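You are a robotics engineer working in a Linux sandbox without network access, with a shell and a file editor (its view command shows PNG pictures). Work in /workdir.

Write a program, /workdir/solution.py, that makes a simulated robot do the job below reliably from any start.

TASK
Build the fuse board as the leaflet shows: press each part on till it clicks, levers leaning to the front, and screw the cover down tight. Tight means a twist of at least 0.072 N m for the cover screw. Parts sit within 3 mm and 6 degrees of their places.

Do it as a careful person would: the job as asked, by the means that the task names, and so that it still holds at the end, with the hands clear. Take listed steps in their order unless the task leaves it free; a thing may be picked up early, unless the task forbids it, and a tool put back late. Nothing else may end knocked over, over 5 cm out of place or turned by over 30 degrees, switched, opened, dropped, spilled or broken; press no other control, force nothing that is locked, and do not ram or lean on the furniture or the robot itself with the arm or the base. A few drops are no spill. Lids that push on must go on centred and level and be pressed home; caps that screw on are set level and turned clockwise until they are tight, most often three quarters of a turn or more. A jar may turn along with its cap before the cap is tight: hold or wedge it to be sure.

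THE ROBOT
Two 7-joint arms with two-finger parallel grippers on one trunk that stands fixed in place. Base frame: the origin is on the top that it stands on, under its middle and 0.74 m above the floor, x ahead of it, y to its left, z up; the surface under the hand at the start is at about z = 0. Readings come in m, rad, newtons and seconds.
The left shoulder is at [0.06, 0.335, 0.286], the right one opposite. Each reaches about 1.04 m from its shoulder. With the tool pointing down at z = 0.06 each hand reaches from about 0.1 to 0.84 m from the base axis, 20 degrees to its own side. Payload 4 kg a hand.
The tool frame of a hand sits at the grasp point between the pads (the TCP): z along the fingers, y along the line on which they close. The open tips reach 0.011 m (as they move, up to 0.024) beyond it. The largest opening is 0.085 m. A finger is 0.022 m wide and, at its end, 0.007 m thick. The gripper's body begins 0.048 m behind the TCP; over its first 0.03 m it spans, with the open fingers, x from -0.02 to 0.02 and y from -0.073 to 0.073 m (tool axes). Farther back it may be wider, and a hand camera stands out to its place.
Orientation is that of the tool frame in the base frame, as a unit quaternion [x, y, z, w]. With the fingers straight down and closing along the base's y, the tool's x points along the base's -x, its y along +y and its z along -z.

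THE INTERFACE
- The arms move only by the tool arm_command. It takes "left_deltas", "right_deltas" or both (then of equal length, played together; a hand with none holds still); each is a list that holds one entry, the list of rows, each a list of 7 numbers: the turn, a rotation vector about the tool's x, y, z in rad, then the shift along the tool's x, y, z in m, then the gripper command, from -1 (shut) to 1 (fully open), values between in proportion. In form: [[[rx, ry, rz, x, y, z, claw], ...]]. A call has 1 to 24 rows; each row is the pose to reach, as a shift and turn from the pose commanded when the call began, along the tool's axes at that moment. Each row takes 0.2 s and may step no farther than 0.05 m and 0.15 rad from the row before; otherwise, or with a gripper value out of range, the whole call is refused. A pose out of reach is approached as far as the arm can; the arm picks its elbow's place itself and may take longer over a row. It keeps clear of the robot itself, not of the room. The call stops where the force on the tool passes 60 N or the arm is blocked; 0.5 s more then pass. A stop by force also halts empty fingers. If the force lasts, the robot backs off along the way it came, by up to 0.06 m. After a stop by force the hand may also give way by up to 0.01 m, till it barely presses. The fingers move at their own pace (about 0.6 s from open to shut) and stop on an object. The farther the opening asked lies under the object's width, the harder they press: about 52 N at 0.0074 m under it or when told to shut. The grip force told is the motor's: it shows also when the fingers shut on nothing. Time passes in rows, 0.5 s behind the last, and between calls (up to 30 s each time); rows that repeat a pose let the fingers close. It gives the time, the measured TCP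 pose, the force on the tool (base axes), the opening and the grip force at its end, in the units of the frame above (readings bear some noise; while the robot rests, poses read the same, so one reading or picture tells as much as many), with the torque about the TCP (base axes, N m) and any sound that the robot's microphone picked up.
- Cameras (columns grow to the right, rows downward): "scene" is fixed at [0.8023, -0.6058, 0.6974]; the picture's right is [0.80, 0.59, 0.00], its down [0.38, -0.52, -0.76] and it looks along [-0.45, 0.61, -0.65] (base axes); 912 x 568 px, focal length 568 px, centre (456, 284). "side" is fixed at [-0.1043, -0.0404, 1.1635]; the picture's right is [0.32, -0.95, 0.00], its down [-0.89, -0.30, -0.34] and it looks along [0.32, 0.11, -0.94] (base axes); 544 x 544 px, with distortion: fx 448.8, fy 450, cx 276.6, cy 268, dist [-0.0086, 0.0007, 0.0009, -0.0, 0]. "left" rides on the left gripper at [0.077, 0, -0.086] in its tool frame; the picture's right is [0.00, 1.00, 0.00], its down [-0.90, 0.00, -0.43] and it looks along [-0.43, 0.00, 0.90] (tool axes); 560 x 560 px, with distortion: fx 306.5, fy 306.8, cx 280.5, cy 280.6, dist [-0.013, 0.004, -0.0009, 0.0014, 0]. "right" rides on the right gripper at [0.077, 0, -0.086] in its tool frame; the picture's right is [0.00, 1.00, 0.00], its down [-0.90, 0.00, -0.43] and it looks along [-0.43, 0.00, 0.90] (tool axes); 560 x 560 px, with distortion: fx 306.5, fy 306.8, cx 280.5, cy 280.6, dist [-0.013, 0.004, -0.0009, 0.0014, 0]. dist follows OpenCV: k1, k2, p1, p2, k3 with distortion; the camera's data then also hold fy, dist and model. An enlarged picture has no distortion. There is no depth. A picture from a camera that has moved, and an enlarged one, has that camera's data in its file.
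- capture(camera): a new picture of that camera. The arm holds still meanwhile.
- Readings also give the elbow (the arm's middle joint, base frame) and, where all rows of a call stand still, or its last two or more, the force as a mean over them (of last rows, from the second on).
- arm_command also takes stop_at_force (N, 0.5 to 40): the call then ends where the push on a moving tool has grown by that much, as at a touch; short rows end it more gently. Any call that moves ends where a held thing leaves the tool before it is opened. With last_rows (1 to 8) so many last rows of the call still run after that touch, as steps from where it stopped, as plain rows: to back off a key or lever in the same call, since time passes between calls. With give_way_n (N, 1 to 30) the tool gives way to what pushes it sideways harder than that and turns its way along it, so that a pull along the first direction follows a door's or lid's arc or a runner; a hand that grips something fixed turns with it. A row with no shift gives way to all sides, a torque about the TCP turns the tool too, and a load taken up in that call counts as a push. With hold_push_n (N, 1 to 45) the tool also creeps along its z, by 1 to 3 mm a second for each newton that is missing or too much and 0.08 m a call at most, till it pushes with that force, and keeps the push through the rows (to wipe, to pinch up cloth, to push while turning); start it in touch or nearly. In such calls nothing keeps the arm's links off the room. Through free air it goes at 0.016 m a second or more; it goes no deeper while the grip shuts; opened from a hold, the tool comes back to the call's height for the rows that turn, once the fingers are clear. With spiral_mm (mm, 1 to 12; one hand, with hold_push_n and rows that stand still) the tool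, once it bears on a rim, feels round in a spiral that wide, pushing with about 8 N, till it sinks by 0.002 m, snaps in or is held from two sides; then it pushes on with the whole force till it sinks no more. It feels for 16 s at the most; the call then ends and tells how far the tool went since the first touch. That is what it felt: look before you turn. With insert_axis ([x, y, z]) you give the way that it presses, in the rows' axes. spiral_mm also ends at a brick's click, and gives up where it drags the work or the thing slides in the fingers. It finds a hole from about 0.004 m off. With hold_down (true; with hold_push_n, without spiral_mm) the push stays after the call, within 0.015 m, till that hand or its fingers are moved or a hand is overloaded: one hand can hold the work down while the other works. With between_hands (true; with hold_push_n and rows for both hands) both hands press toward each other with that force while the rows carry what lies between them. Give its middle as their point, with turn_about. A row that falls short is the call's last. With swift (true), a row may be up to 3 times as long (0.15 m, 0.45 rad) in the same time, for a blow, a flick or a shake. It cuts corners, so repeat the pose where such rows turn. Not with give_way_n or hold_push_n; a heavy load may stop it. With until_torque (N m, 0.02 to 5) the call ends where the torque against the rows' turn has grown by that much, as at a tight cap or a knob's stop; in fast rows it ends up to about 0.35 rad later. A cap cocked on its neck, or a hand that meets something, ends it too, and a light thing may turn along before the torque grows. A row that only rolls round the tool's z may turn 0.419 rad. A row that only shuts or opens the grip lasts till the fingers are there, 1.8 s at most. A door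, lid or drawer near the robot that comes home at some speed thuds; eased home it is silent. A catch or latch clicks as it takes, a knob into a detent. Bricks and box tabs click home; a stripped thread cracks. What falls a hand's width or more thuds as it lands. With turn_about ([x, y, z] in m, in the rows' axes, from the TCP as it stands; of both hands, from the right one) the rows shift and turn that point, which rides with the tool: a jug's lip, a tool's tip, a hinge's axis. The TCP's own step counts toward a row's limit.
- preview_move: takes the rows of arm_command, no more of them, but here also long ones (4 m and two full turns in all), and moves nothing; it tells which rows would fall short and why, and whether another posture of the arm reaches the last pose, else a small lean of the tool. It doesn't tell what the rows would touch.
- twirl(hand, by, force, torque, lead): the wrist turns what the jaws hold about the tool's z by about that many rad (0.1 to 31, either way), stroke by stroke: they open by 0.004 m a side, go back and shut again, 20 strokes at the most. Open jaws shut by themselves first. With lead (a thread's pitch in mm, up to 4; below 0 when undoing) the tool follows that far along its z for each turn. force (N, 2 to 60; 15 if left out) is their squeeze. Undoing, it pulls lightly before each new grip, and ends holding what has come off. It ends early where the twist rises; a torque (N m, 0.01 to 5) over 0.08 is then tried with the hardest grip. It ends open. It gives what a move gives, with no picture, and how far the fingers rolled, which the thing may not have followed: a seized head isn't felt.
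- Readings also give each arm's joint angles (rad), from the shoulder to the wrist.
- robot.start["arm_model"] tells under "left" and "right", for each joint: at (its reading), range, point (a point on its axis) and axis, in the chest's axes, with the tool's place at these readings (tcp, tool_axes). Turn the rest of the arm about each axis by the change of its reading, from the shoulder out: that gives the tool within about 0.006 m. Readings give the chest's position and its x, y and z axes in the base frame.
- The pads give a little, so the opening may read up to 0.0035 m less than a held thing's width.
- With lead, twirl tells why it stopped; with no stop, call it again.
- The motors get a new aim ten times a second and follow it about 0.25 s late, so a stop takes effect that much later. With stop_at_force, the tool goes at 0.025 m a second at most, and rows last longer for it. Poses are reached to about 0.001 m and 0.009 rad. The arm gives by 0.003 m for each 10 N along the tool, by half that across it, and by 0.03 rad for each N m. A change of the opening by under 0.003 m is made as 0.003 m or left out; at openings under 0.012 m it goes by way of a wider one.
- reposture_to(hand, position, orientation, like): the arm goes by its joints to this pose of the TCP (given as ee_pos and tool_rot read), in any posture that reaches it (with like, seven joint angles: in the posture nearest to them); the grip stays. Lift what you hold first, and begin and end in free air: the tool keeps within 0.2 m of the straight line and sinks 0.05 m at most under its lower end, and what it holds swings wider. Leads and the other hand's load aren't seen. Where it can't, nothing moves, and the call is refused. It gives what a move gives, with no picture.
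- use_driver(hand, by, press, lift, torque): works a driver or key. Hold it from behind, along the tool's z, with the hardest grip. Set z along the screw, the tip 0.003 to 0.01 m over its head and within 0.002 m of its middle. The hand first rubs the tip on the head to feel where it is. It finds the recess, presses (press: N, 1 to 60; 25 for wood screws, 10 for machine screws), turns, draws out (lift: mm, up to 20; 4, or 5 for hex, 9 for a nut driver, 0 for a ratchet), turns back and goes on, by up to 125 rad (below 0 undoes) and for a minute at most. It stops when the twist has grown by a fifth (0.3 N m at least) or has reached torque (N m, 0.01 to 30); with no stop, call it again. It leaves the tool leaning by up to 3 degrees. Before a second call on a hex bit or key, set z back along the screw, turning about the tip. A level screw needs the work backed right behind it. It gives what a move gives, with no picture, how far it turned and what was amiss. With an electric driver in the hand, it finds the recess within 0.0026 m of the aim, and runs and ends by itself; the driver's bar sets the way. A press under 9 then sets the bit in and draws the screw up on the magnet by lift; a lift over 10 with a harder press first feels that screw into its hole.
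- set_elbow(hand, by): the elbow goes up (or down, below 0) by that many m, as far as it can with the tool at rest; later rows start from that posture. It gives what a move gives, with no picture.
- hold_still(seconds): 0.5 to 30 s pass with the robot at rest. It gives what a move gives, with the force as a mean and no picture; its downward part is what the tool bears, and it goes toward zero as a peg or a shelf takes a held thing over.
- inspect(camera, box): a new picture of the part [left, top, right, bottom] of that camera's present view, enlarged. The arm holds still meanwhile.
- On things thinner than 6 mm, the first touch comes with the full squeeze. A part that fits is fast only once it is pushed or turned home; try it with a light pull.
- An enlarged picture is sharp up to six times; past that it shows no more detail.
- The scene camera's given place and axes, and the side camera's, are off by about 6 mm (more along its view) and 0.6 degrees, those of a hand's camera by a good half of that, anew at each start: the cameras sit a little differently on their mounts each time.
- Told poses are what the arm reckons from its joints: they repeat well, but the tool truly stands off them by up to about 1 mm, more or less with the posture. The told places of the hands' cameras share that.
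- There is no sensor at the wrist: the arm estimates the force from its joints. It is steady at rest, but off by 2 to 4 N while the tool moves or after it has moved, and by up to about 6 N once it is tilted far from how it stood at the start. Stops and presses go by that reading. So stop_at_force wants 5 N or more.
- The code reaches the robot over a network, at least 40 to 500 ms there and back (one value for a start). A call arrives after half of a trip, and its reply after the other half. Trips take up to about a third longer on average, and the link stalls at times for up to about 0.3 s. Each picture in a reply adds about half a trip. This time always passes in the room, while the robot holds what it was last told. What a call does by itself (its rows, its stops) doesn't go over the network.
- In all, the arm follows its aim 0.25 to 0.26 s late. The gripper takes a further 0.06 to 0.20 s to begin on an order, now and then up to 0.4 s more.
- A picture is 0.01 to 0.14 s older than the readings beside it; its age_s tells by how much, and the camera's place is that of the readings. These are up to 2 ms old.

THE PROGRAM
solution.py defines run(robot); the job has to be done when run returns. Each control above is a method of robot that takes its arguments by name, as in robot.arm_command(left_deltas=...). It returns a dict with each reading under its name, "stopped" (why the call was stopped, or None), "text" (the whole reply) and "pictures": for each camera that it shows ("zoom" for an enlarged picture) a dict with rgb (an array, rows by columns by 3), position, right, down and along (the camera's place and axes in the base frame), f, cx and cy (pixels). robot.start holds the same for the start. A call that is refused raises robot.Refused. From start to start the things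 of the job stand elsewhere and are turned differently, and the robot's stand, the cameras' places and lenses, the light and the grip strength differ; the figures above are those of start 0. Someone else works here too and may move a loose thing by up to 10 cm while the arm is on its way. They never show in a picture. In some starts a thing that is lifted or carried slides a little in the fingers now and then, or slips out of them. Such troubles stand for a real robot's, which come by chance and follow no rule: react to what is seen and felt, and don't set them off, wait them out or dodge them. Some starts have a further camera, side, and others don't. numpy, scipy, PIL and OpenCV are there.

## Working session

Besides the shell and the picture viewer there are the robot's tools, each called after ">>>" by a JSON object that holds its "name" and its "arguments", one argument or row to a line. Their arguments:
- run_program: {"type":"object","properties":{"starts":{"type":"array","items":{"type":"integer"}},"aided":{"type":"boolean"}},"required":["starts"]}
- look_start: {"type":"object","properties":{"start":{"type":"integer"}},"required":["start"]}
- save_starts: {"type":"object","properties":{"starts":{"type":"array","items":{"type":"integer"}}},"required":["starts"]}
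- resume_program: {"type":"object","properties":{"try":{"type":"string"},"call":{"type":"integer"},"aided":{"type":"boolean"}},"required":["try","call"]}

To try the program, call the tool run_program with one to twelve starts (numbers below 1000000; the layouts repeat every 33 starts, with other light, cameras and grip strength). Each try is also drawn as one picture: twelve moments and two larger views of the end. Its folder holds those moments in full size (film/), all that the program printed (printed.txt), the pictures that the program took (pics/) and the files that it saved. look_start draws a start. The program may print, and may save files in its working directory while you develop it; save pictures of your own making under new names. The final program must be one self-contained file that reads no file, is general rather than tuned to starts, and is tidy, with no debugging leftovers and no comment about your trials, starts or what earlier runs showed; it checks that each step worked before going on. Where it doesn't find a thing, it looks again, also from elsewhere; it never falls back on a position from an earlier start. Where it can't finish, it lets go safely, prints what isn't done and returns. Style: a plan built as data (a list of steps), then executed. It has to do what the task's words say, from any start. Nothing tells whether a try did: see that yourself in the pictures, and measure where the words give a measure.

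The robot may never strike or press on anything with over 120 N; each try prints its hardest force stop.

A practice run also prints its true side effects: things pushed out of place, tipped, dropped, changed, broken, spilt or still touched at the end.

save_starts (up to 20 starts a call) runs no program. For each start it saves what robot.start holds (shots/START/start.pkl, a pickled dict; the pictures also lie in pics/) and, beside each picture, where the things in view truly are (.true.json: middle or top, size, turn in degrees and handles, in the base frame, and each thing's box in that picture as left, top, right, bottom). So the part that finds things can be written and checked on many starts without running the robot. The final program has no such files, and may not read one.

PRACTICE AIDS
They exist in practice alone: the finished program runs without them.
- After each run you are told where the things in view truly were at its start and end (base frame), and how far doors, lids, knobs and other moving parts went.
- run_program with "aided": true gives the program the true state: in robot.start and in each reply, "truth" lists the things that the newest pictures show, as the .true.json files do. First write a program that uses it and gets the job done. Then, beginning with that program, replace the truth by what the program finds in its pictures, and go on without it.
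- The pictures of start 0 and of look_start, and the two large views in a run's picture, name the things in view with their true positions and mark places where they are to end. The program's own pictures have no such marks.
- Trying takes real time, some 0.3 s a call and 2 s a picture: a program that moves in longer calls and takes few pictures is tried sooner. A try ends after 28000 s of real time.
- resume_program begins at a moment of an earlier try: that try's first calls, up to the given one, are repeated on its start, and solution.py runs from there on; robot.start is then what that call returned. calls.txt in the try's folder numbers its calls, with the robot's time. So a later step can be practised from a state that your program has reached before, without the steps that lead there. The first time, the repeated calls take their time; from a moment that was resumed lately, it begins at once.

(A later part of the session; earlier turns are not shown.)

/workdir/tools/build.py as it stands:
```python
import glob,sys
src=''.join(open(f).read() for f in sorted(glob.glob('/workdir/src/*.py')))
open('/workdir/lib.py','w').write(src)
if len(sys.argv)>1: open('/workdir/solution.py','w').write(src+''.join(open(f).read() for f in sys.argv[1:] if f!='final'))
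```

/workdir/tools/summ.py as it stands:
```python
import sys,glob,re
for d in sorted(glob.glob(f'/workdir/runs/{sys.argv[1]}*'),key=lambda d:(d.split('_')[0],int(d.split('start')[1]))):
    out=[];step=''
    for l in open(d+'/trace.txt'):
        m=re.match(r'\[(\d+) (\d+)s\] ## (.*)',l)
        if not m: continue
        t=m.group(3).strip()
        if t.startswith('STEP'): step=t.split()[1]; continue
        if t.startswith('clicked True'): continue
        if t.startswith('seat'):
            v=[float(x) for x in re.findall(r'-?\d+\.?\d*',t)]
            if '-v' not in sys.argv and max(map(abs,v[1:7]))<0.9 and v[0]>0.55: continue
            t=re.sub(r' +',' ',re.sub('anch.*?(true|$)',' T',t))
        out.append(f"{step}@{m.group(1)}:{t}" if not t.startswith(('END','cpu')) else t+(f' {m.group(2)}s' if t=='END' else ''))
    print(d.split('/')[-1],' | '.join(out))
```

```bash
cd /workdir; sed -n '/STEP 14/,/STEP 16/p' runs/059_start416/trace.txt | grep -v "mv [0-9]* " | cut -c1-200 | head -60; grep -h "##  " runs/059_start*/trace.txt runs/052_start*/trace.txt | grep -v "tight at" | sed 's/^[^#]*//' | sort | uniq -c | sort -rn
```

```text
[684 1145s] ## STEP 14 set a screw in the left hole
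[688 1166s]   approach 1.1s ('right', 9, 0.0, 0)
[689 1166s]   look right 159
[690 1166s]   look right 160
[690 1166s]   sight first screw 0.86
[690 1166s] ##   the first screw is not as it was
[693 1181s]   approach 1.0s ('right', 9, 0.0, 0)
[694 1181s]   look right 161
[695 1181s]   look right 162
[695 1181s]   sight first screw 0.87
[700 1189s]   look right 163
[702 1192s]   look right 164
[703 1192s]   look right 165
[703 1192s]   centre [-0.8  0.7  0. ] 0.94
[708 1203s]   look right 166
[708 1203s]   centre [-0.9  0.3  0. ] 0.78
[708 1203s] ## STEP 15 set a screw in the right hole
[711 1222s]   approach 2.3s ('right', 9, 0.0, 0)
[712 1222s]   look right 167
[713 1222s]   look right 168
[713 1222s]   sight second screw 0.88
[718 1231s]   look right 169
[722 1238s]   look right 170
[723 1238s]   look right 171
[723 1238s]   centre [0.6 0.6 0. ] 0.96
[728 1250s]   look right 172
[728 1250s]   centre [-0.6  0.1  0. ] 0.69
[728 1250s] ## STEP 16 tighten the screw on the left
     10 ##   the earth leakage trip is not as it was
      4 ##   the green bar is not as it was
      2 ##   the surge module wasn't lifted: stopped in row 5 (right hand): the held thing left the tool; the commanded pose is now the measured one
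      2 ##   the purple breaker wasn't lifted: stopped in row 5 (right hand): the held thing left the tool; the commanded pose is now the measured one
      1 ##   the yellow breaker wasn't lifted: stopped in row 5 (right hand): the held thing left the tool; the commanded pose is now the measured one
      1 ##   the yellow breaker has slid in the fingers
      1 ##   the surge module wasn't lifted: stopped in row 5 (left hand): the held thing left the tool; the commanded pose is now the measured one
      1 ##   the surge module met something 13 mm above its place
      1 ##   the surge module is not as it was
      1 ##   the screwdriver wasn't lifted: stopped in row 5 (right hand): the held thing left the tool; the commanded pose is now the measured one
      1 ##   the screwdriver has slid too far to be handed over
      1 ##   the screwdriver has slid off the left screw
      1 ##   the purple breaker wasn't lifted: stopped in row 4 (right hand): the held thing left the tool; the commanded pose is now the measured one
      1 ##   the isolator wasn't lifted: stopped in row 5 (right hand): the held thing left the tool; the commanded pose is now the measured one
      1 ##   the isolator is not as it was
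      1 ##   the isolator doesn't get into a good grip
      1 ##   the green breaker wasn't lifted: stopped in row 5 (right hand): the held thing left the tool; the commanded pose is now the measured one
      1 ##   the first screw is not as it was
      1 ##   the busbar wasn't lifted: stopped in row 5 (left hand): the held thing left the tool; the commanded pose is now the measured one
      1 ##   the blue breaker wasn't lifted: stopped in row 5 (right hand): the held thing left the tool; the commanded pose is now the measured one
      1 ##   the blank has slid in the fingers
      1 ##   no way to take the green bar is found
      1 ##   no route for the left arm
```

```bash
cd /workdir && rm -rf runs/04[0-7]_start*/views runs/05[3-8]_start*/views; python tools/build.py tools/devrun.py && cat tmp/cfg.txt && cp -r src tmp/src_ctx17a
```

```text
dict()
```

>>> {"name": "run_program", "arguments": {
  "starts": [421,422,423,424,425,426,427,428,429,430],
  "aided": true
}}

```text
start 421: the program ran to its end; ended at 2209 s after 1220 calls; force stops 0; side effects: none; picture: runs/060_start421/film.png
truly, at the start (base frame, m): fuse board cover middle [0.396, 0.533, 0.025], turned -86.0 degrees; blank module middle [0.25, 0.018, 0.036], turned -99.0 degrees; green breaker middle [0.133, 0.025, 0.041], turned -105.0 degrees; yellow breaker middle [0.239, -0.257, 0.041], turned -93.0 degrees; grey breaker middle [0.105, -0.148, 0.041], turned -71.0 degrees; blue breaker middle [0.273, -0.038, 0.041], turned -107.0 degrees; purple breaker middle [0.138, -0.074, 0.041], turned -84.0 degrees; earth leakage trip middle [0.56, -0.157, 0.018], turned -83.0 degrees; surge module middle [0.341, -0.153, 0.037], turned -90.0 degrees; main isolator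 middle [0.469, -0.012, 0.018], turned 30.0 degrees; busbar middle [0.125, 0.471, 0.01], turned 159.0 degrees; green terminal bar middle [0.281, -0.327, 0.008], turned -129.0 degrees; blue terminal bar middle [0.388, -0.322, 0.008], turned 12.0 degrees; cover screw middle [0.225, 0.442, 0.016], turned -90.0 degrees; cover screw middle [0.225, 0.398, 0.016], turned -90.0 degrees; leaflet middle [0.636, 0.171, 0.133], turned -90.0 degrees
truly, at the end (base frame, m): fuse board cover middle [0.316, 0.184, 0.065], turned -90.0 degrees; blank module middle [0.306, 0.275, 0.045], turned -90.0 degrees; green breaker middle [0.305, 0.257, 0.05], turned -90.0 degrees; yellow breaker middle [0.305, 0.239, 0.05], turned -90.0 degrees; grey breaker middle [0.305, 0.221, 0.05], turned -90.0 degrees; blue breaker middle [0.306, 0.203, 0.05], turned -90.0 degrees; purple breaker middle [0.306, 0.185, 0.05], turned -90.0 degrees; earth leakage trip middle [0.305, 0.158, 0.05], turned -90.0 degrees; surge module middle [0.305, 0.131, 0.046], turned -90.0 degrees; main isolator middle [0.305, 0.104, 0.05], turned -90.0 degrees; busbar middle [0.263, 0.212, 0.061], turned -90.0 degrees; green terminal bar middle [0.381, 0.243, 0.043], turned 90.0 degrees; blue terminal bar middle [0.381, 0.127, 0.043], turned 90.0 degrees; cover screw middle [0.315, 0.062, 0.069], turned -172.0 degrees

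start 422: the program ran to its end; ended at 1966 s after 1162 calls; force stops 0; side effects: none; picture: runs/060_start422/film.png
truly, at the start (base frame, m): fuse board cover middle [0.367, 0.506, 0.025], turned -87.0 degrees; blank module middle [0.261, 0.003, 0.036], turned -70.0 degrees; green breaker middle [0.138, -0.029, 0.041], turned -89.0 degrees; yellow breaker middle [0.132, -0.187, 0.041], turned -114.0 degrees; grey breaker middle [0.27, -0.236, 0.041], turned -82.0 degrees; blue breaker middle [0.141, 0.057, 0.041], turned -66.0 degrees; purple breaker middle [0.117, -0.103, 0.041], turned -119.0 degrees; earth leakage trip middle [0.432, -0.338, 0.018], turned -70.0 degrees; surge module middle [0.367, -0.213, 0.037], turned -55.0 degrees; main isolator middle [0.458, -0.022, 0.018], turned -43.0 degrees; busbar middle [0.134, 0.51, 0.01], turned -71.0 degrees; green terminal bar middle [0.469, -0.126, 0.008], turned 127.0 degrees; blue terminal bar middle [0.624, -0.219, 0.008], turned -169.0 degrees; cover screw middle [0.225, 0.442, 0.016], turned -90.0 degrees; cover screw middle [0.225, 0.398, 0.016], turned -90.0 degrees; leaflet middle [0.643, 0.127, 0.133], turned -93.0 degrees
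truly, at the end (base frame, m): fuse board cover middle [0.315, 0.184, 0.065], turned -90.0 degrees; blank module middle [0.305, 0.275, 0.045], turned -90.0 degrees; green breaker middle [0.306, 0.257, 0.05], turned -90.0 degrees; yellow breaker middle [0.306, 0.239, 0.05], turned -90.0 degrees; grey breaker middle [0.306, 0.221, 0.05], turned -90.0 degrees; blue breaker middle [0.305, 0.203, 0.05], turned -90.0 degrees; purple breaker middle [0.306, 0.185, 0.05], turned -90.0 degrees; earth leakage trip middle [0.305, 0.159, 0.05], turned -90.0 degrees; surge module middle [0.306, 0.13, 0.046], turned -90.0 degrees; main isolator middle [0.305, 0.104, 0.05], turned -90.0 degrees; busbar middle [0.263, 0.212, 0.061], turned -90.0 degrees; green terminal bar middle [0.381, 0.243, 0.043], turned -90.0 degrees; blue terminal bar middle [0.381, 0.127, 0.043], turned 90.0 degrees; cover screw middle [0.315, 0.308, 0.069], turned 118.0 degrees; cover screw middle [0.315, 0.062, 0.069], turned -175.0 degrees

start 423: the program ran to its end; ended at 2052 s after 1179 calls; force stops 0; side effects: none; picture: runs/060_start423/film.png
truly, at the start (base frame, m): fuse board cover middle [0.393, 0.551, 0.025], turned 98.0 degrees; blank module middle [0.356, -0.095, 0.036], turned -90.0 degrees; green breaker middle [0.122, -0.023, 0.041], turned -61.0 degrees; yellow breaker middle [0.121, -0.144, 0.041], turned -98.0 degrees; grey breaker middle [0.124, -0.098, 0.041], turned -90.0 degrees; blue breaker middle [0.261, -0.027, 0.041], turned -70.0 degrees; purple breaker middle [0.346, -0.136, 0.041], turned -99.0 degrees; earth leakage trip middle [0.103, 0.108, 0.018], turned 161.0 degrees; surge module middle [0.434, -0.184, 0.037], turned -91.0 degrees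; main isolator middle [0.395, -0.017, 0.018], turned 5.0 degrees; busbar middle [0.161, 0.251, 0.01], turned 88.0 degrees; green terminal bar middle [0.565, -0.114, 0.008], turned -171.0 degrees; blue terminal bar middle [0.538, -0.057, 0.008], turned 11.0 degrees; leaflet middle [0.632, 0.216, 0.133], turned -88.0 degrees; green screwdriver middle [0.492, 0.24, 0.015], turned -91.0 degrees
truly, at the end (base frame, m): fuse board cover middle [0.315, 0.185, 0.065], turned -90.0 degrees; blank module middle [0.306, 0.275, 0.045], turned -90.0 degrees; green breaker middle [0.306, 0.257, 0.05], turned -90.0 degrees; yellow breaker middle [0.306, 0.239, 0.05], turned -90.0 degrees; grey breaker middle [0.306, 0.221, 0.05], turned -90.0 degrees; blue breaker middle [0.306, 0.203, 0.05], turned -90.0 degrees; purple breaker middle [0.306, 0.185, 0.05], turned -90.0 degrees; earth leakage trip middle [0.305, 0.158, 0.05], turned -90.0 degrees; surge module middle [0.306, 0.131, 0.047], turned -90.0 degrees; main isolator middle [0.306, 0.105, 0.05], turned -90.0 degrees; busbar middle [0.263, 0.212, 0.061], turned -90.0 degrees; green terminal bar middle [0.381, 0.243, 0.043], turned -90.0 degrees; blue terminal bar middle [0.381, 0.127, 0.043], turned -90.0 degrees; cover screw middle [0.315, 0.062, 0.07], turned 131.0 degrees

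start 424: the program ran to its end; ended at 1784 s after 959 calls; force stops 0; side effects: none; picture: runs/060_start424/film.png
truly, at the start (base frame, m): fuse board cover middle [0.38, 0.489, 0.025], turned -96.0 degrees; blank module middle [0.297, -0.113, 0.036], turned -78.0 degrees; green breaker middle [0.123, 0.014, 0.041], turned -81.0 degrees; yellow breaker middle [0.339, -0.273, 0.041], turned -112.0 degrees; grey breaker middle [0.138, -0.202, 0.041], turned -62.0 degrees; blue breaker middle [0.226, -0.018, 0.041], turned -113.0 degrees; purple breaker middle [0.122, -0.127, 0.041], turned -55.0 degrees; earth leakage trip middle [0.563, -0.148, 0.018], turned -70.0 degrees; surge module middle [0.346, -0.168, 0.037], turned -74.0 degrees; main isolator middle [0.387, -0.023, 0.018], turned -14.0 degrees; busbar middle [0.075, 0.446, 0.01], turned 33.0 degrees; green terminal bar middle [0.443, -0.276, 0.008], turned -115.0 degrees; blue terminal bar middle [0.468, -0.023, 0.008], turned 57.0 degrees; cover screw middle [0.226, 0.442, 0.016], turned -90.0 degrees; cover screw middle [0.226, 0.398, 0.016], turned -90.0 degrees; green screwdriver middle [0.492, 0.159, 0.015], turned -94.0 degrees
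truly, at the end (base frame, m): fuse board cover middle [0.316, 0.185, 0.065], turned -90.0 degrees; blank module middle [0.306, 0.275, 0.045], turned -90.0 degrees; green breaker middle [0.306, 0.257, 0.05], turned -90.0 degrees; yellow breaker middle [0.306, 0.239, 0.05], turned -90.0 degrees; grey breaker middle [0.306, 0.221, 0.05], turned -90.0 degrees; blue breaker middle [0.306, 0.203, 0.05], turned -90.0 degrees; purple breaker middle [0.306, 0.185, 0.05], turned -90.0 degrees; earth leakage trip middle [0.305, 0.158, 0.05], turned -90.0 degrees; surge module middle [0.305, 0.13, 0.046], turned -90.0 degrees; main isolator middle [0.305, 0.104, 0.05], turned -90.0 degrees; busbar middle [0.263, 0.212, 0.061], turned -90.0 degrees; green terminal bar middle [0.381, 0.243, 0.043], turned -90.0 degrees; blue terminal bar middle [0.381, 0.127, 0.043], turned 90.0 degrees; cover screw middle [0.226, 0.442, 0.016], turned -90.0 degrees; cover screw middle [0.226, 0.398, 0.016], turned -90.0 degrees
STUCK the cover can't be found

start 425: the program ran to its end; ended at 2163 s after 1122 calls; force stops 0; side effects: none; picture: runs/060_start425/film.png
truly, at the start (base frame, m): fuse board cover middle [0.371, 0.502, 0.025], turned -86.0 degrees; blank module middle [0.395, -0.108, 0.036], turned -73.0 degrees; green breaker middle [0.184, -0.067, 0.041], turned -103.0 degrees; yellow breaker middle [0.137, -0.177, 0.041], turned -84.0 degrees; grey breaker middle [0.263, -0.221, 0.041], turned -100.0 degrees; blue breaker middle [0.16, 0.058, 0.041], turned -105.0 degrees; purple breaker middle [0.118, -0.017, 0.041], turned -100.0 degrees; earth leakage trip middle [0.341, -0.166, 0.041], turned -95.0 degrees; surge module middle [0.372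, -0.25, 0.037], turned -58.0 degrees; main isolator middle [0.375, -0.009, 0.018], turned -43.0 degrees; busbar middle [0.108, 0.479, 0.01], turned -33.0 degrees; green terminal bar middle [0.481, -0.236, 0.008], turned 17.0 degrees; blue terminal bar middle [0.596, -0.084, 0.008], turned 151.0 degrees; green screwdriver middle [0.475, 0.204, 0.015], turned -90.0 degrees; leaflet middle [0.631, 0.202, 0.133], turned -93.0 degrees
truly, at the end (base frame, m): fuse board cover middle [0.315, 0.185, 0.065], turned -90.0 degrees; blank module middle [0.306, 0.275, 0.045], turned -90.0 degrees; green breaker middle [0.305, 0.257, 0.05], turned -90.0 degrees; yellow breaker middle [0.306, 0.239, 0.05], turned -90.0 degrees; grey breaker middle [0.305, 0.221, 0.05], turned -90.0 degrees; blue breaker middle [0.305, 0.203, 0.05], turned -90.0 degrees; purple breaker middle [0.305, 0.185, 0.05], turned -90.0 degrees; earth leakage trip middle [0.305, 0.158, 0.05], turned -90.0 degrees; surge module middle [0.305, 0.131, 0.046], turned -90.0 degrees; main isolator middle [0.306, 0.104, 0.05], turned -90.0 degrees; busbar middle [0.263, 0.212, 0.061], turned -90.0 degrees; green terminal bar middle [0.381, 0.243, 0.043], turned 90.0 degrees; blue terminal bar middle [0.381, 0.127, 0.043], turned -90.0 degrees; cover screw middle [0.315, 0.062, 0.069], turned 95.0 degrees

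start 426: the program ran to its end; ended at 1887 s after 1158 calls; force stops 0; side effects: none; picture: runs/060_start426/film.png
truly, at the start (base frame, m): fuse board cover middle [0.313, 0.585, 0.025], turned -88.0 degrees; blank module middle [0.24, -0.081, 0.036], turned -120.0 degrees; green breaker middle [0.123, -0.017, 0.041], turned -79.0 degrees; yellow breaker middle [0.064, -0.113, 0.041], turned -94.0 degrees; grey breaker middle [0.213, -0.188, 0.041], turned -98.0 degrees; blue breaker middle [0.229, 0.036, 0.041], turned -85.0 degrees; purple breaker middle [0.085, -0.075, 0.041], turned -94.0 degrees; earth leakage trip middle [0.214, -0.31, 0.018], turned -44.0 degrees; surge module middle [0.34, -0.102, 0.037], turned -121.0 degrees; main isolator middle [0.465, -0.05, 0.018], turned -112.0 degrees; busbar middle [0.073, 0.465, 0.01], turned 85.0 degrees; green terminal bar middle [0.484, -0.212, 0.008], turned -140.0 degrees; blue terminal bar middle [0.341, 0.029, 0.008], turned 28.0 degrees; leaflet middle [0.575, 0.291, 0.133], turned -91.0 degrees; green screwdriver middle [0.427, 0.158, 0.015], turned -88.0 degrees
truly, at the end (base frame, m): fuse board cover middle [0.266, 0.236, 0.065], turned -90.0 degrees; blank module middle [0.255, 0.325, 0.045], turned -90.0 degrees; green breaker middle [0.256, 0.307, 0.05], turned -90.0 degrees; yellow breaker middle [0.256, 0.289, 0.05], turned -90.0 degrees; grey breaker middle [0.255, 0.271, 0.05], turned -90.0 degrees; blue breaker middle [0.256, 0.253, 0.05], turned -90.0 degrees; purple breaker middle [0.256, 0.235, 0.05], turned -90.0 degrees; earth leakage trip middle [0.255, 0.208, 0.05], turned -90.0 degrees; surge module middle [0.256, 0.181, 0.046], turned -90.0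 degrees; main isolator middle [0.255, 0.154, 0.05], turned -90.0 degrees; busbar middle [0.213, 0.262, 0.061], turned -90.0 degrees; green terminal bar middle [0.331, 0.293, 0.043], turned -90.0 degrees; blue terminal bar middle [0.331, 0.177, 0.043], turned -89.0 degrees; cover screw middle [0.265, 0.112, 0.069], turned 103.0 degrees

start 427: the program ran to its end; ended at 2466 s after 1318 calls; force stops 0; side effects: none; picture: runs/060_start427/film.png
truly, at the start (base frame, m): fuse board cover middle [0.308, 0.57, 0.025], turned -89.0 degrees; blank module middle [0.39, 0.072, 0.036], turned -83.0 degrees; green breaker middle [0.11, -0.021, 0.041], turned -98.0 degrees; yellow breaker middle [0.148, -0.221, 0.041], turned -65.0 degrees; grey breaker middle [0.059, -0.135, 0.041], turned -81.0 degrees; blue breaker middle [0.279, 0.02, 0.041], turned -125.0 degrees; purple breaker middle [0.167, -0.069, 0.041], turned -104.0 degrees; earth leakage trip middle [0.394, -0.247, 0.018], turned 92.0 degrees; surge module middle [0.325, -0.105, 0.037], turned -86.0 degrees; main isolator middle [0.041, 0.13, 0.018], turned -134.0 degrees; busbar middle [-0.023, 0.429, 0.01], turned 93.0 degrees; green terminal bar middle [0.291, -0.261, 0.008], turned 79.0 degrees; blue terminal bar middle [0.428, -0.094, 0.008], turned 97.0 degrees; green screwdriver middle [0.423, 0.294, 0.015], turned -89.0 degrees; leaflet middle [0.605, 0.195, 0.133], turned -88.0 degrees
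truly, at the end (base frame, m): fuse board cover middle [0.265, 0.234, 0.065], turned -90.0 degrees; blank module middle [0.256, 0.325, 0.045], turned -90.0 degrees; green breaker middle [0.255, 0.307, 0.05], turned -90.0 degrees; yellow breaker middle [0.256, 0.289, 0.05], turned -90.0 degrees; grey breaker middle [0.255, 0.271, 0.05], turned -90.0 degrees; blue breaker middle [0.255, 0.253, 0.05], turned -90.0 degrees; purple breaker middle [0.256, 0.235, 0.05], turned -90.0 degrees; earth leakage trip middle [0.255, 0.208, 0.05], turned -90.0 degrees; surge module middle [0.256, 0.18, 0.046], turned -90.0 degrees; main isolator middle [0.255, 0.153, 0.05], turned -90.0 degrees; busbar middle [0.213, 0.262, 0.061], turned -90.0 degrees; green terminal bar middle [0.331, 0.293, 0.043], turned -90.0 degrees; blue terminal bar middle [0.331, 0.177, 0.043], turned 90.0 degrees; cover screw middle [0.265, 0.112, 0.069], turned -143.0 degrees

start 428: the program ran to its end; ended at 2268 s after 1111 calls; force stops 0; side effects: none; picture: runs/060_start428/film.png
truly, at the start (base frame, m): fuse board cover middle [0.374, 0.263, 0.025], turned -82.0 degrees; blank module middle [0.33, -0.388, 0.036], turned -75.0 degrees; green breaker middle [0.116, -0.254, 0.041], turned -90.0 degrees; yellow breaker middle [0.346, -0.533, 0.041], turned -76.0 degrees; grey breaker middle [0.199, -0.475, 0.041], turned -119.0 degrees; blue breaker middle [0.327, -0.271, 0.041], turned -111.0 degrees; purple breaker middle [0.231, -0.38, 0.041], turned -124.0 degrees; earth leakage trip middle [0.454, -0.261, 0.018], turned -178.0 degrees; surge module middle [0.465, -0.407, 0.037], turned -103.0 degrees; main isolator middle [0.098, -0.134, 0.018], turned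 158.0 degrees; busbar middle [0.145, 0.111, 0.01], turned -76.0 degrees; green terminal bar middle [0.583, -0.474, 0.008], turned -138.0 degrees; blue terminal bar middle [0.206, -0.275, 0.008], turned 91.0 degrees; leaflet middle [0.655, -0.049, 0.133], turned -92.0 degrees; green screwdriver middle [0.48, -0.03, 0.015], turned -96.0 degrees
truly, at the end (base frame, m): fuse board cover middle [0.315, -0.066, 0.065], turned -90.0 degrees; blank module middle [0.305, 0.025, 0.045], turned -90.0 degrees; green breaker middle [0.305, 0.007, 0.05], turned -90.0 degrees; yellow breaker middle [0.306, -0.011, 0.05], turned -90.0 degrees; grey breaker middle [0.306, -0.029, 0.05], turned -90.0 degrees; blue breaker middle [0.305, -0.047, 0.05], turned -90.0 degrees; purple breaker middle [0.305, -0.065, 0.05], turned -90.0 degrees; earth leakage trip middle [0.306, -0.091, 0.05], turned -90.0 degrees; surge module middle [0.305, -0.119, 0.046], turned -90.0 degrees; main isolator middle [0.305, -0.147, 0.05], turned -90.0 degrees; busbar middle [0.263, -0.038, 0.061], turned -90.0 degrees; green terminal bar middle [0.382, -0.007, 0.043], turned -90.0 degrees; blue terminal bar middle [0.382, -0.123, 0.043], turned -90.0 degrees; cover screw middle [0.316, -0.188, 0.069], turned -70.0 degrees

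start 429: the program ran to its end; ended at 2059 s after 1104 calls; force stops 0; side effects: none; picture: runs/060_start429/film.png
truly, at the start (base frame, m): fuse board cover middle [0.384, 0.505, 0.025], turned 88.0 degrees; blank module middle [0.442, -0.008, 0.036], turned -65.0 degrees; green breaker middle [0.142, -0.018, 0.041], turned -115.0 degrees; yellow breaker middle [0.206, -0.271, 0.041], turned -95.0 degrees; grey breaker middle [0.24, -0.212, 0.041], turned -66.0 degrees; blue breaker middle [0.255, -0.07, 0.041], turned -110.0 degrees; purple breaker middle [0.279, -0.138, 0.041], turned -84.0 degrees; earth leakage trip middle [0.479, -0.109, 0.018], turned -103.0 degrees; surge module middle [0.431, -0.243, 0.037], turned -104.0 degrees; main isolator middle [0.451, -0.336, 0.018], turned -152.0 degrees; busbar middle [0.157, 0.599, 0.01], turned -113.0 degrees; green terminal bar middle [0.267, -0.368, 0.008], turned -2.0 degrees; blue terminal bar middle [0.016, -0.146, 0.008], turned -44.0 degrees; green screwdriver middle [0.478, 0.198, 0.015], turned -91.0 degrees; leaflet middle [0.635, 0.287, 0.133], turned -97.0 degrees
truly, at the end (base frame, m): fuse board cover middle [0.315, 0.184, 0.065], turned -90.0 degrees; blank module middle [0.306, 0.275, 0.045], turned -90.0 degrees; green breaker middle [0.305, 0.257, 0.05], turned -90.0 degrees; yellow breaker middle [0.305, 0.239, 0.05], turned -90.0 degrees; grey breaker middle [0.306, 0.221, 0.05], turned -90.0 degrees; blue breaker middle [0.305, 0.203, 0.05], turned -90.0 degrees; purple breaker middle [0.306, 0.185, 0.05], turned -90.0 degrees; earth leakage trip middle [0.305, 0.158, 0.05], turned -90.0 degrees; surge module middle [0.306, 0.131, 0.046], turned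 -90.0 degrees; main isolator middle [0.305, 0.104, 0.05], turned -90.0 degrees; busbar middle [0.263, 0.212, 0.061], turned -90.0 degrees; green terminal bar middle [0.381, 0.243, 0.043], turned 90.0 degrees; blue terminal bar middle [0.381, 0.127, 0.043], turned 90.0 degrees; cover screw middle [0.315, 0.062, 0.069], turned 95.0 degrees

start 430: the program ran to its end; ended at 1860 s after 1064 calls; force stops 0; side effects: none; picture: runs/060_start430/film.png
truly, at the start (base frame, m): fuse board cover middle [0.362, 0.391, 0.025], turned -90.0 degrees; blank module middle [0.341, -0.151, 0.036], turned -87.0 degrees; green breaker middle [0.128, -0.168, 0.041], turned -99.0 degrees; yellow breaker middle [0.283, -0.331, 0.041], turned -109.0 degrees; grey breaker middle [0.125, -0.235, 0.041], turned -99.0 degrees; blue breaker middle [0.2, -0.111, 0.041], turned -71.0 degrees; purple breaker middle [0.229, -0.208, 0.041], turned -120.0 degrees; earth leakage trip middle [0.219, -0.421, 0.018], turned -146.0 degrees; surge module middle [0.372, -0.282, 0.037], turned -86.0 degrees; main isolator middle [0.455, -0.198, 0.018], turned -32.0 degrees; busbar middle [0.098, 0.208, 0.01], turned 40.0 degrees; green terminal bar middle [0.607, -0.187, 0.008], turned -53.0 degrees; blue terminal bar middle [0.141, 0.013, 0.008], turned 5.0 degrees; cover screw middle [0.225, 0.342, 0.016], turned -90.0 degrees; cover screw middle [0.225, 0.298, 0.016], turned -90.0 degrees; green screwdriver middle [0.505, 0.018, 0.015], turned -94.0 degrees
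truly, at the end (base frame, m): fuse board cover middle [0.316, 0.084, 0.065], turned -90.0 degrees; blank module middle [0.305, 0.175, 0.045], turned -90.0 degrees; green breaker middle [0.305, 0.157, 0.05], turned -90.0 degrees; yellow breaker middle [0.306, 0.139, 0.05], turned -90.0 degrees; grey breaker middle [0.305, 0.121, 0.05], turned -90.0 degrees; blue breaker middle [0.306, 0.103, 0.05], turned -90.0 degrees; purple breaker middle [0.306, 0.085, 0.05], turned -90.0 degrees; earth leakage trip middle [0.305, 0.059, 0.05], turned -90.0 degrees; surge module middle [0.305, 0.031, 0.046], turned -90.0 degrees; main isolator middle [0.305, 0.004, 0.05], turned -90.0 degrees; busbar middle [0.263, 0.112, 0.061], turned -90.0 degrees; green terminal bar middle [0.381, 0.143, 0.043], turned 90.0 degrees; blue terminal bar middle [0.381, 0.027, 0.043], turned -90.0 degrees; cover screw middle [0.316, -0.038, 0.069], turned -94.0 degrees; cover screw middle [0.315, 0.208, 0.069], turned -91.0 degrees
```

```bash
cd /workdir; python tools/summ.py 060 | cut -c1-220; sed -n '/STEP 13/,$p' runs/060_start424/trace.txt | cut -c1-230 | head -70
```

```text
060_start421 9@478:the yellow breaker wasn't lifted: stopped in row 4 (left hand): the held thing left the tool; the commanded pose is now the measured one | 13@684:the cover is not as it was | 13@723:touched -0.1 | 13@7
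060_start422 8@402:the grey breaker wasn't lifted: stopped in row 4 (left hand): the held thing left the tool; the commanded pose is now the measured one | 10@520:the green breaker wasn't lifted: stopped in row 5 (right 
060_start423 13@678:the cover is not as it was | 13@722:touched -1.0 | 13@726:seat [0. 0. 0.] [0. 0. 0.] true [ 0.2 -0.2 0. ] | 16@973:wound 75 max 0.39 | 16@974:tight at 0.30 N m | 17@1151:wound 74 max 0.36 | 17@1152:ti
060_start424 3@220:the right arm was stopped: stopped in row 4 (right hand): the held thing left the tool; the commanded pose is now the measured one | 6@430:the purple breaker wasn't lifted: stopped in row 5 (left hand)
060_start425 4@232:the surge module wasn't lifted: stopped in row 5 (right hand): the held thing left the tool; the commanded pose is now the measured one | 13@690:touched -0.8 | 13@694:seat [0. 0. 0.] [0. 0. 0.] true [ 
060_start426 12@647:the fingers shut to 0 mm at the busbar | 13@750:touched -0.6 | 13@754:seat [0. 0. 0.] [0. 0. 0.] true [-0.2 -0.5 0. ] | 16@972:wound 76 max 0.42 | 16@973:tight at 0.32 N m | 17@1130:wound 75 max 0.44 
060_start427 9@494:the yellow breaker wasn't lifted: stopped in row 5 (left hand): the held thing left the tool; the commanded pose is now the measured one | 13@789:touched 3.5 | 13@793:seat [0. 0. 0.] [0. 0. 0.] true [0
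060_start428 13@671:touched -1.2 | 13@676:seat [0. 0. 0.] [0. 0. 0.] true [ 0.8 -0.4 0. ] | 16@904:wound 75 max 0.47 | 16@905:tight at 0.43 N m | 17@1082:wound 74 max 0.50 | 17@1083:tight at 0.39 N m | END 2268s | cpu 20
060_start429 1@56:the green bar wasn't lifted: stopped in row 5 (right hand): the held thing left the tool; the commanded pose is now the measured one | 7@362:the blue breaker wasn't lifted: stopped in row 5 (right hand)
060_start430 2@127:the fingers shut to 0 mm at the blue bar | 13@642:touched -0.6 | 13@646:seat [0. 0. 0.] [0. 0. 0.] true [ 0.8 -0.4 0. ] | 16@877:wound 76 max 0.55 | 16@878:tight at 0.32 N m | 17@1036:wound 74 max 0.44
[781 1426s] ## STEP 13 put on the cover
[781 1426s]   route 1.5s NONE
[781 1426s]   route 1.5s NONE
[782 1432s]   r mv 24  [253.8 207.3 235.8] F [-0.8 -1.5 -1.2] op 16.8 g 0.1 q [ 0.7  0.6 -0.7  1.4  0.4  1.   0.1] right hand out of reach, approached as far as the arm can: row 7 (row 7: the arm would meet the other arm; short by
[782 1432s]   route 4.8s NONE
[782 1432s]   route 2.8s NONE
[783 1443s]   l mv 13  [529.6 207.  281.4] F [-1.6  1.6 -0.6] op 73.9 g 0.1 q [ 0.   0.6 -0.5  1.2  0.3  1.6  1.2]
[784 1446s]   l mv 11  [620.6 363.9 442.8] F [-2.1  1.3 -0.3] op 73.9 g 0.1 q [-0.2  0.4 -0.2  1.   0.1  1.4  0.4]
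[785 1448s]   l mv 5  [622.1 449.3 536.2] F [-1.4  2.2 -1.2] op 73.9 g 0.2
[786 1449s]   l mv 2  [622.4 447.6 535.7] F [-0.8  2.2 -0.7] op 73.9 g 0.1
[787 1452s]   l mv 11  [391.6 489.1 153. ] F [-1.5  0.9 -0.8] op 73.9 g 0.1 q [-0.4  0.3  0.1  2.  -0.   0.7 -0.9]
[788 1453s]   l mv 2  [370.9 490.4 119. ] F [-0.3  1.3 -0.3] op 73.9 g 0.0
[788 1453s]   approach 10.8s ('left', 56, 0.0, 0)
[789 1453s]   look left 165
[789 1453s]   find 0.1s cover:0.76@[379.3 489.7  25. ]
[790 1455s]   l mv 1  [369.3 490.3 119.2] F [-0.6  0.3  0.7] op 73.9 g 0.0
[791 1459s]   l mv 16 {'stop_at_force': 9} [369.5 490.3  59.1] F [-2.3  1.5 -0.8] op 73.9 g 0.1
[792 1461s]   l mv 2  [369.6 491.   59.5] F [-4.2  0.1  0.8] op 55.7 g 67.3
[793 1463s]   l mv 5  [369.6 490.2 119.4] F [-1.6  1.2 -4.3] op 55.7 g 67.1
[794 1463s]   look left 166
[794 1463s]   in hand 0.5s cover support 0.75 [ 0.2  0.8 -0.7] [ 0.3 -0.4 -0. ]
[795 1467s]   r mv 11  [ 454.3 -152.6  402.6] F [-1.2 -2.   1.1] op 16.3 g 0.1 q [-0.  -0.  -0.4  1.7 -0.   1.   0.2]
[796 1471s]   r mv 10  [ 622.2 -449.1  536.3] F [-1.5 -1.1  0. ] op 16.3 g 0.1 q [-0.3  0.3 -0.2  1.   0.1  1.3 -0. ]
[797 1474s]   l mv 14  [306.  185.5 160.4] F [-1.1  0.9 -4.7] op 55.7 g 67.3 q [ 0.3  0.2 -0.2  2.2  0.1  0.7 -2.2]
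[798 1474s]   look left 167
[798 1474s]   in hand 0.1s cover support 0.78 [ 0.2  0.8 -0.8] [ 0.3 -0.4 -0. ]
[799 1479s]   r mv 10  [ 483.3 -124.1  331.7] F [-0.9 -2.1  0.9] op 85.1 g 0.0 q [-0.2  0.4 -0.5  1.5 -0.3  1.3  0.6]
[800 1481s]   r mv 7  [399.3  73.5 209.8] F [-1.8 -1.4  0.7] op 85.1 g 0.1 q [ 0.2  0.9 -0.6  1.2 -0.2  1.3  0.8]
[800 1481s]   helper ('right', array([-0.4, -0.5, -0.8]))
[801 1481s]   look left 168
[801 1481s]   in hand 0.1s cover support 0.79 [ 0.2  0.8 -0.7] [ 0.3 -0.4 -0. ]
[802 1481s]   look right 169
[802 1481s]   gauge 0.73 [ 0.2  0.6 60.5] [0.1 0.3 0.1] anch [0.3 0.8 0.5] [0.8 0.5 0.2] true [ 0.3  0.2 61. ]
[803 1484s]   l mv 1  [305.9 187.  162.1] F [-2.1  1.7 -5.8] op 55.7 g 67.0
[804 1485s]   l mv 1  [306.  185.6 162.4] F [-1.9  2.1 -5. ] op 55.7 g 67.6
[805 1486s]   l mv 1  [306.1 185.6 161.6] F [-2.1  2.2 -4.6] op 55.7 g 67.5
[806 1487s]   l mv 1  [304.6 186.8 161.6] F [-1.6  2.  -4.7] op 55.7 g 67.3
[807 1488s]   l mv 1  [306.  185.8 161.7] F [-2.2  1.7 -5. ] op 55.7 g 67.2
[808 1490s]   l mv 6 {'stop_at_force': 9} [306.5 185.5 144.3] F [-1.   0.5 -0.5] op 0.0 g 21.4 stopped in row 6 (left hand): the held thing left the tool; the commanded pose is now the measured one
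[809 1491s]   l mv 2  [306.3 185.8 160.3] F [-1.8  1.8 -0.9] op 0.0 g 52.2
[809 1491s] ##   the cover met something 44 mm above its place
[810 1492s]   l mv 2  [306.5 185.7 160.3] F [-1.6  2.  -1. ] op 0.0 g 52.6
[811 1494s]   l mv 2  [306.5 185.7 160.3] F [-1.6  1.9 -0.9] op 85.1 g 0.0
[812 1497s]   r mv 10  [ 537.6 -252.3  413.5] F [-0.5 -3.   0.4] op 85.1 g 0.0 q [-0.3  0.2 -0.4  1.4 -0.2  1.3  0.4]
[813 1500s]   r mv 7  [ 622.8 -448.8  536.3] F [-1.  -1.6  0.2] op 85.1 g 0.0 q [-0.3  0.3 -0.1  1.   0.1  1.3 -0. ]
[814 1504s]   l mv 12  [273.5 207.2 342. ] F [-1.6  0.4 -0.1] op 85.1 g 0.1 q [ 0.3 -0.2 -0.2  1.9 -0.   1.3 -0.6]
[815 1506s]   l mv 6  [259.7 216.9 416.6] F [-1.7  1.8 -0.3] op 85.1 g 0.0
[816 1506s]   look left 170
[816 1506s]   find 0.1s cover:NONE
[817 1508s]   l mv 6  [336.  250.7 416.5] F [-0.8  1.6  0.5] op 85.1 g 0.0
[818 1508s]   look left 171
[818 1508s]   find 0.1s cover:NONE
[819 1511s]   l mv 6  [144.1 281.8 416.3] F [-0.9  1.7 -0.1] op 85.1 g 0.0
[820 1511s]   look left 172
[820 1511s]   find 0.1s cover:NONE
[821 1514s]   l mv 8  [344.9  82.8 415.7] F [-1.4  1.2 -0.4] op 85.1 g 0.1 q [ 0.5  0.1 -0.3  1.5  0.   1.5 -0.2]
[822 1514s]   look left 173
[822 1514s]   find 0.1s cover:NONE
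[823 1517s]   l mv 10  [200.3 114.1 416.8] F [-0.3  2.1 -0.1] op 85.1 g 0.0 q [ 0.6 -0.2 -0.2  1.7 -0.1  1.6  0.8]
[824 1517s]   look left 174
[824 1517s]   find 0.1s cover:NONE
[825 1521s]   l mv 12  [301.2 327.3 416.7] F [-0.6  1.5 -0.9] op 85.1 g 0.0 q [ 0.1 -0.3  0.1  1.7  0.   1.5  0.1]
[826 1523s]   l mv 6  [345.  418.5 416.9] F [-0.5  1.5 -0.7] op 85.1 g 0.0
[827 1523s]   look left 175
[827 1523s]   find 0.1s cover:NONE
[828 1526s]   l mv 6  [168.1 394.7 415.7] F [-1.6  1.1  0.7] op 85.1 g 0.0
[829 1526s]   look left 176
[829 1526s]   find 0.1s cover:NONE
[830 1530s]   l mv 11  [536.  249.5 416.6] F [-0.8  1.3  0.2] op 85.1 g 0.0 q [ 0.1  0.3 -0.2  1.1  0.1  1.6 -0.2]
[831 1530s]   look left 177
```

```bash
cd /workdir && for f in runs/0{48,49,51,52,59,60}_start*/trace.txt; do awk -v f=$(echo $f | cut -d/ -f2) '/## STEP/{step=$5" "$6" "$7" "$8" "$9" "$10} /mv .*left the tool/{print f, "|", step, "|", $0}' $f; done | sed 's/F \[.*\] op/op/; s/(left hand).*//; s/(right hand).*//; s/q \[.*\]//' | cut -c1-190; grep -c "" /dev/null; grep -h "##  " runs/060_start*/trace.txt | grep -v "tight at\|left the tool" | sed 's/^[^#]*//' | sort | uniq -c | sort -rn
```

```text
048_start24 | 3 press on the isolator  | [175 386s]   r mv 14  [141.7 -66.1 156.3] op 0.0 g 44.9  heard: thud stopped in row 5 
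048_start30 | 10 press on the green breaker | [512 884s]   r mv 5  [213.9  22.4 123.2] op 29.1 g 2.6 stopped in row 5 
048_start30 | 12 press on the busbar  | [660 1156s]   r mv 5  [ 46.3 159.6  95.5] op 0.0 g 31.1 stopped in row 5 
048_start32 | 1 press on the green bar | [54 171s]   r mv 5  [ 602.2 -455.9   87.3] op 0.0 g 43.8 stopped in row 5 
049_start27 | 5 press on the earth leakage | [302 534s]   r mv 8  [ 47.8 137.2  85.3] op 0.0 g 18.0  stopped in row 8 
049_start8 | 2 press on the blue bar | [124 300s]   r mv 14  [ 481.7 -233.6  151.7] op 0.0 g 46.8  stopped in row 5 
049_start8 | 4 press on the surge module | [257 567s]   r mv 5  [ 368.3 -323.4  120. ] op 0.0 g 35.3 stopped in row 4 
052_start204 | 4 press on the surge module | [244 520s]   l mv 5  [ 367.4 -262.1  134.7] op 29.2 g 2.5 stopped in row 5 
052_start206 | 4 press on the surge module | [240 492s]   r mv 5  [ 368.2 -325.2  134.7] op 6.7 g 2.9 stopped in row 5 
052_start206 | 10 press on the green breaker | [520 979s]   r mv 5  [365.3 -93.2 134.4] op 27.7 g 2.7 stopped in row 5 
052_start209 | 3 press on the isolator  | [180 371s]   r mv 5  [ 484.3 -164.    86.5] op 0.0 g 23.9 stopped in row 5 
052_start209 | 4 press on the surge module | [261 513s]   r mv 5  [ 396.1 -265.6  125.9] op 0.3 g 2.7 stopped in row 5 
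052_start312 | 9 press on the yellow breaker | [513 860s]   r mv 5  [ 398.5 -183.   129.1] op 18.8 g 2.6 stopped in row 5 
059_start412 | 6 press on the purple breaker | [286 532s]   r mv 5  [247.4  94.7 119.8] op 0.0 g 30.5 stopped in row 4 
059_start412 | 12 press on the busbar  | [672 1113s]   l mv 5  [706.6 152.7  96.6] op 0.0 g 56.1 stopped in row 5 
059_start418 | 6 press on the purple breaker | [305 616s]   r mv 5  [252.9  -6.9 134.4] op 6.4 g 2.8 stopped in row 5 
059_start418 | 16 tighten the screw on the | [774 1422s]   r mv 5  [ 656.3 -181.2   87.6] op 0.0 g 37.3 stopped in row 5 
059_start420 | 6 press on the purple breaker | [367 646s]   r mv 5  [248.8 -86.5 135. ] op 2.4 g 3.1 stopped in row 5 
059_start420 | 7 press on the blue breaker | [416 717s]   r mv 5  [245.7  17.8 122.4] op 8.7 g 2.7 stopped in row 5 
060_start421 | 9 press on the yellow breaker | [478 927s]   l mv 5  [ 239.7 -250.6  118.9] op 8.8 g 3.0 stopped in row 4 
060_start422 | 8 press on the grey breaker | [402 719s]   l mv 5  [ 270.1 -228.8  119.4] op 13.2 g 3.3 stopped in row 4 
060_start422 | 10 press on the green breaker | [520 914s]   r mv 5  [137.9 -22.7 125.7] op 13.2 g 2.6 stopped in row 5 
060_start424 | 3 press on the isolator  | [220 456s]   r mv 15  [390.9 -40.3 204.9] op 0.0 g 53.9  heard: thud stopped in row 4 
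060_start424 | 6 press on the purple breaker | [430 812s]   l mv 5  [ 119.8 -122.2  128.3] op 0.0 g 22.5 stopped in row 5 
060_start424 | 13 put on the cover  | [808 1490s]   l mv 6 {'stop_at_force': 9} [306.5 185.5 144.3] op 0.0 g 21.4 stopped in row 6 
060_start425 | 4 press on the surge module | [232 517s]   r mv 5  [ 368.4 -245.8  123. ] op 14.8 g 2.8 stopped in row 5 
060_start427 | 9 press on the yellow breaker | [494 958s]   l mv 5  [ 147.7 -218.9  136.8] op 14.7 g 2.6 stopped in row 5 
060_start427 | 14 set a screw in the | [802 1527s]   r mv 5  [175.6 441.3 102.2] op 0.0 g 42.4 stopped in row 5 
060_start429 | 1 press on the green bar | [56 172s]   r mv 5  [ 299.6 -368.4   82.8] op 0.0 g 41.4 stopped in row 5 
060_start429 | 7 press on the blue breaker | [362 715s]   r mv 5  [256.7 -64.9 122.9] op 8.9 g 2.3 stopped in row 5 
0
      2 ##   the cover is not as it was
      1 ##   the screwdriver has slid off the second screw
      1 ##   the fingers shut to 0 mm at the busbar
      1 ##   the fingers shut to 0 mm at the blue bar
      1 ##   the cover met something 44 mm above its place
```

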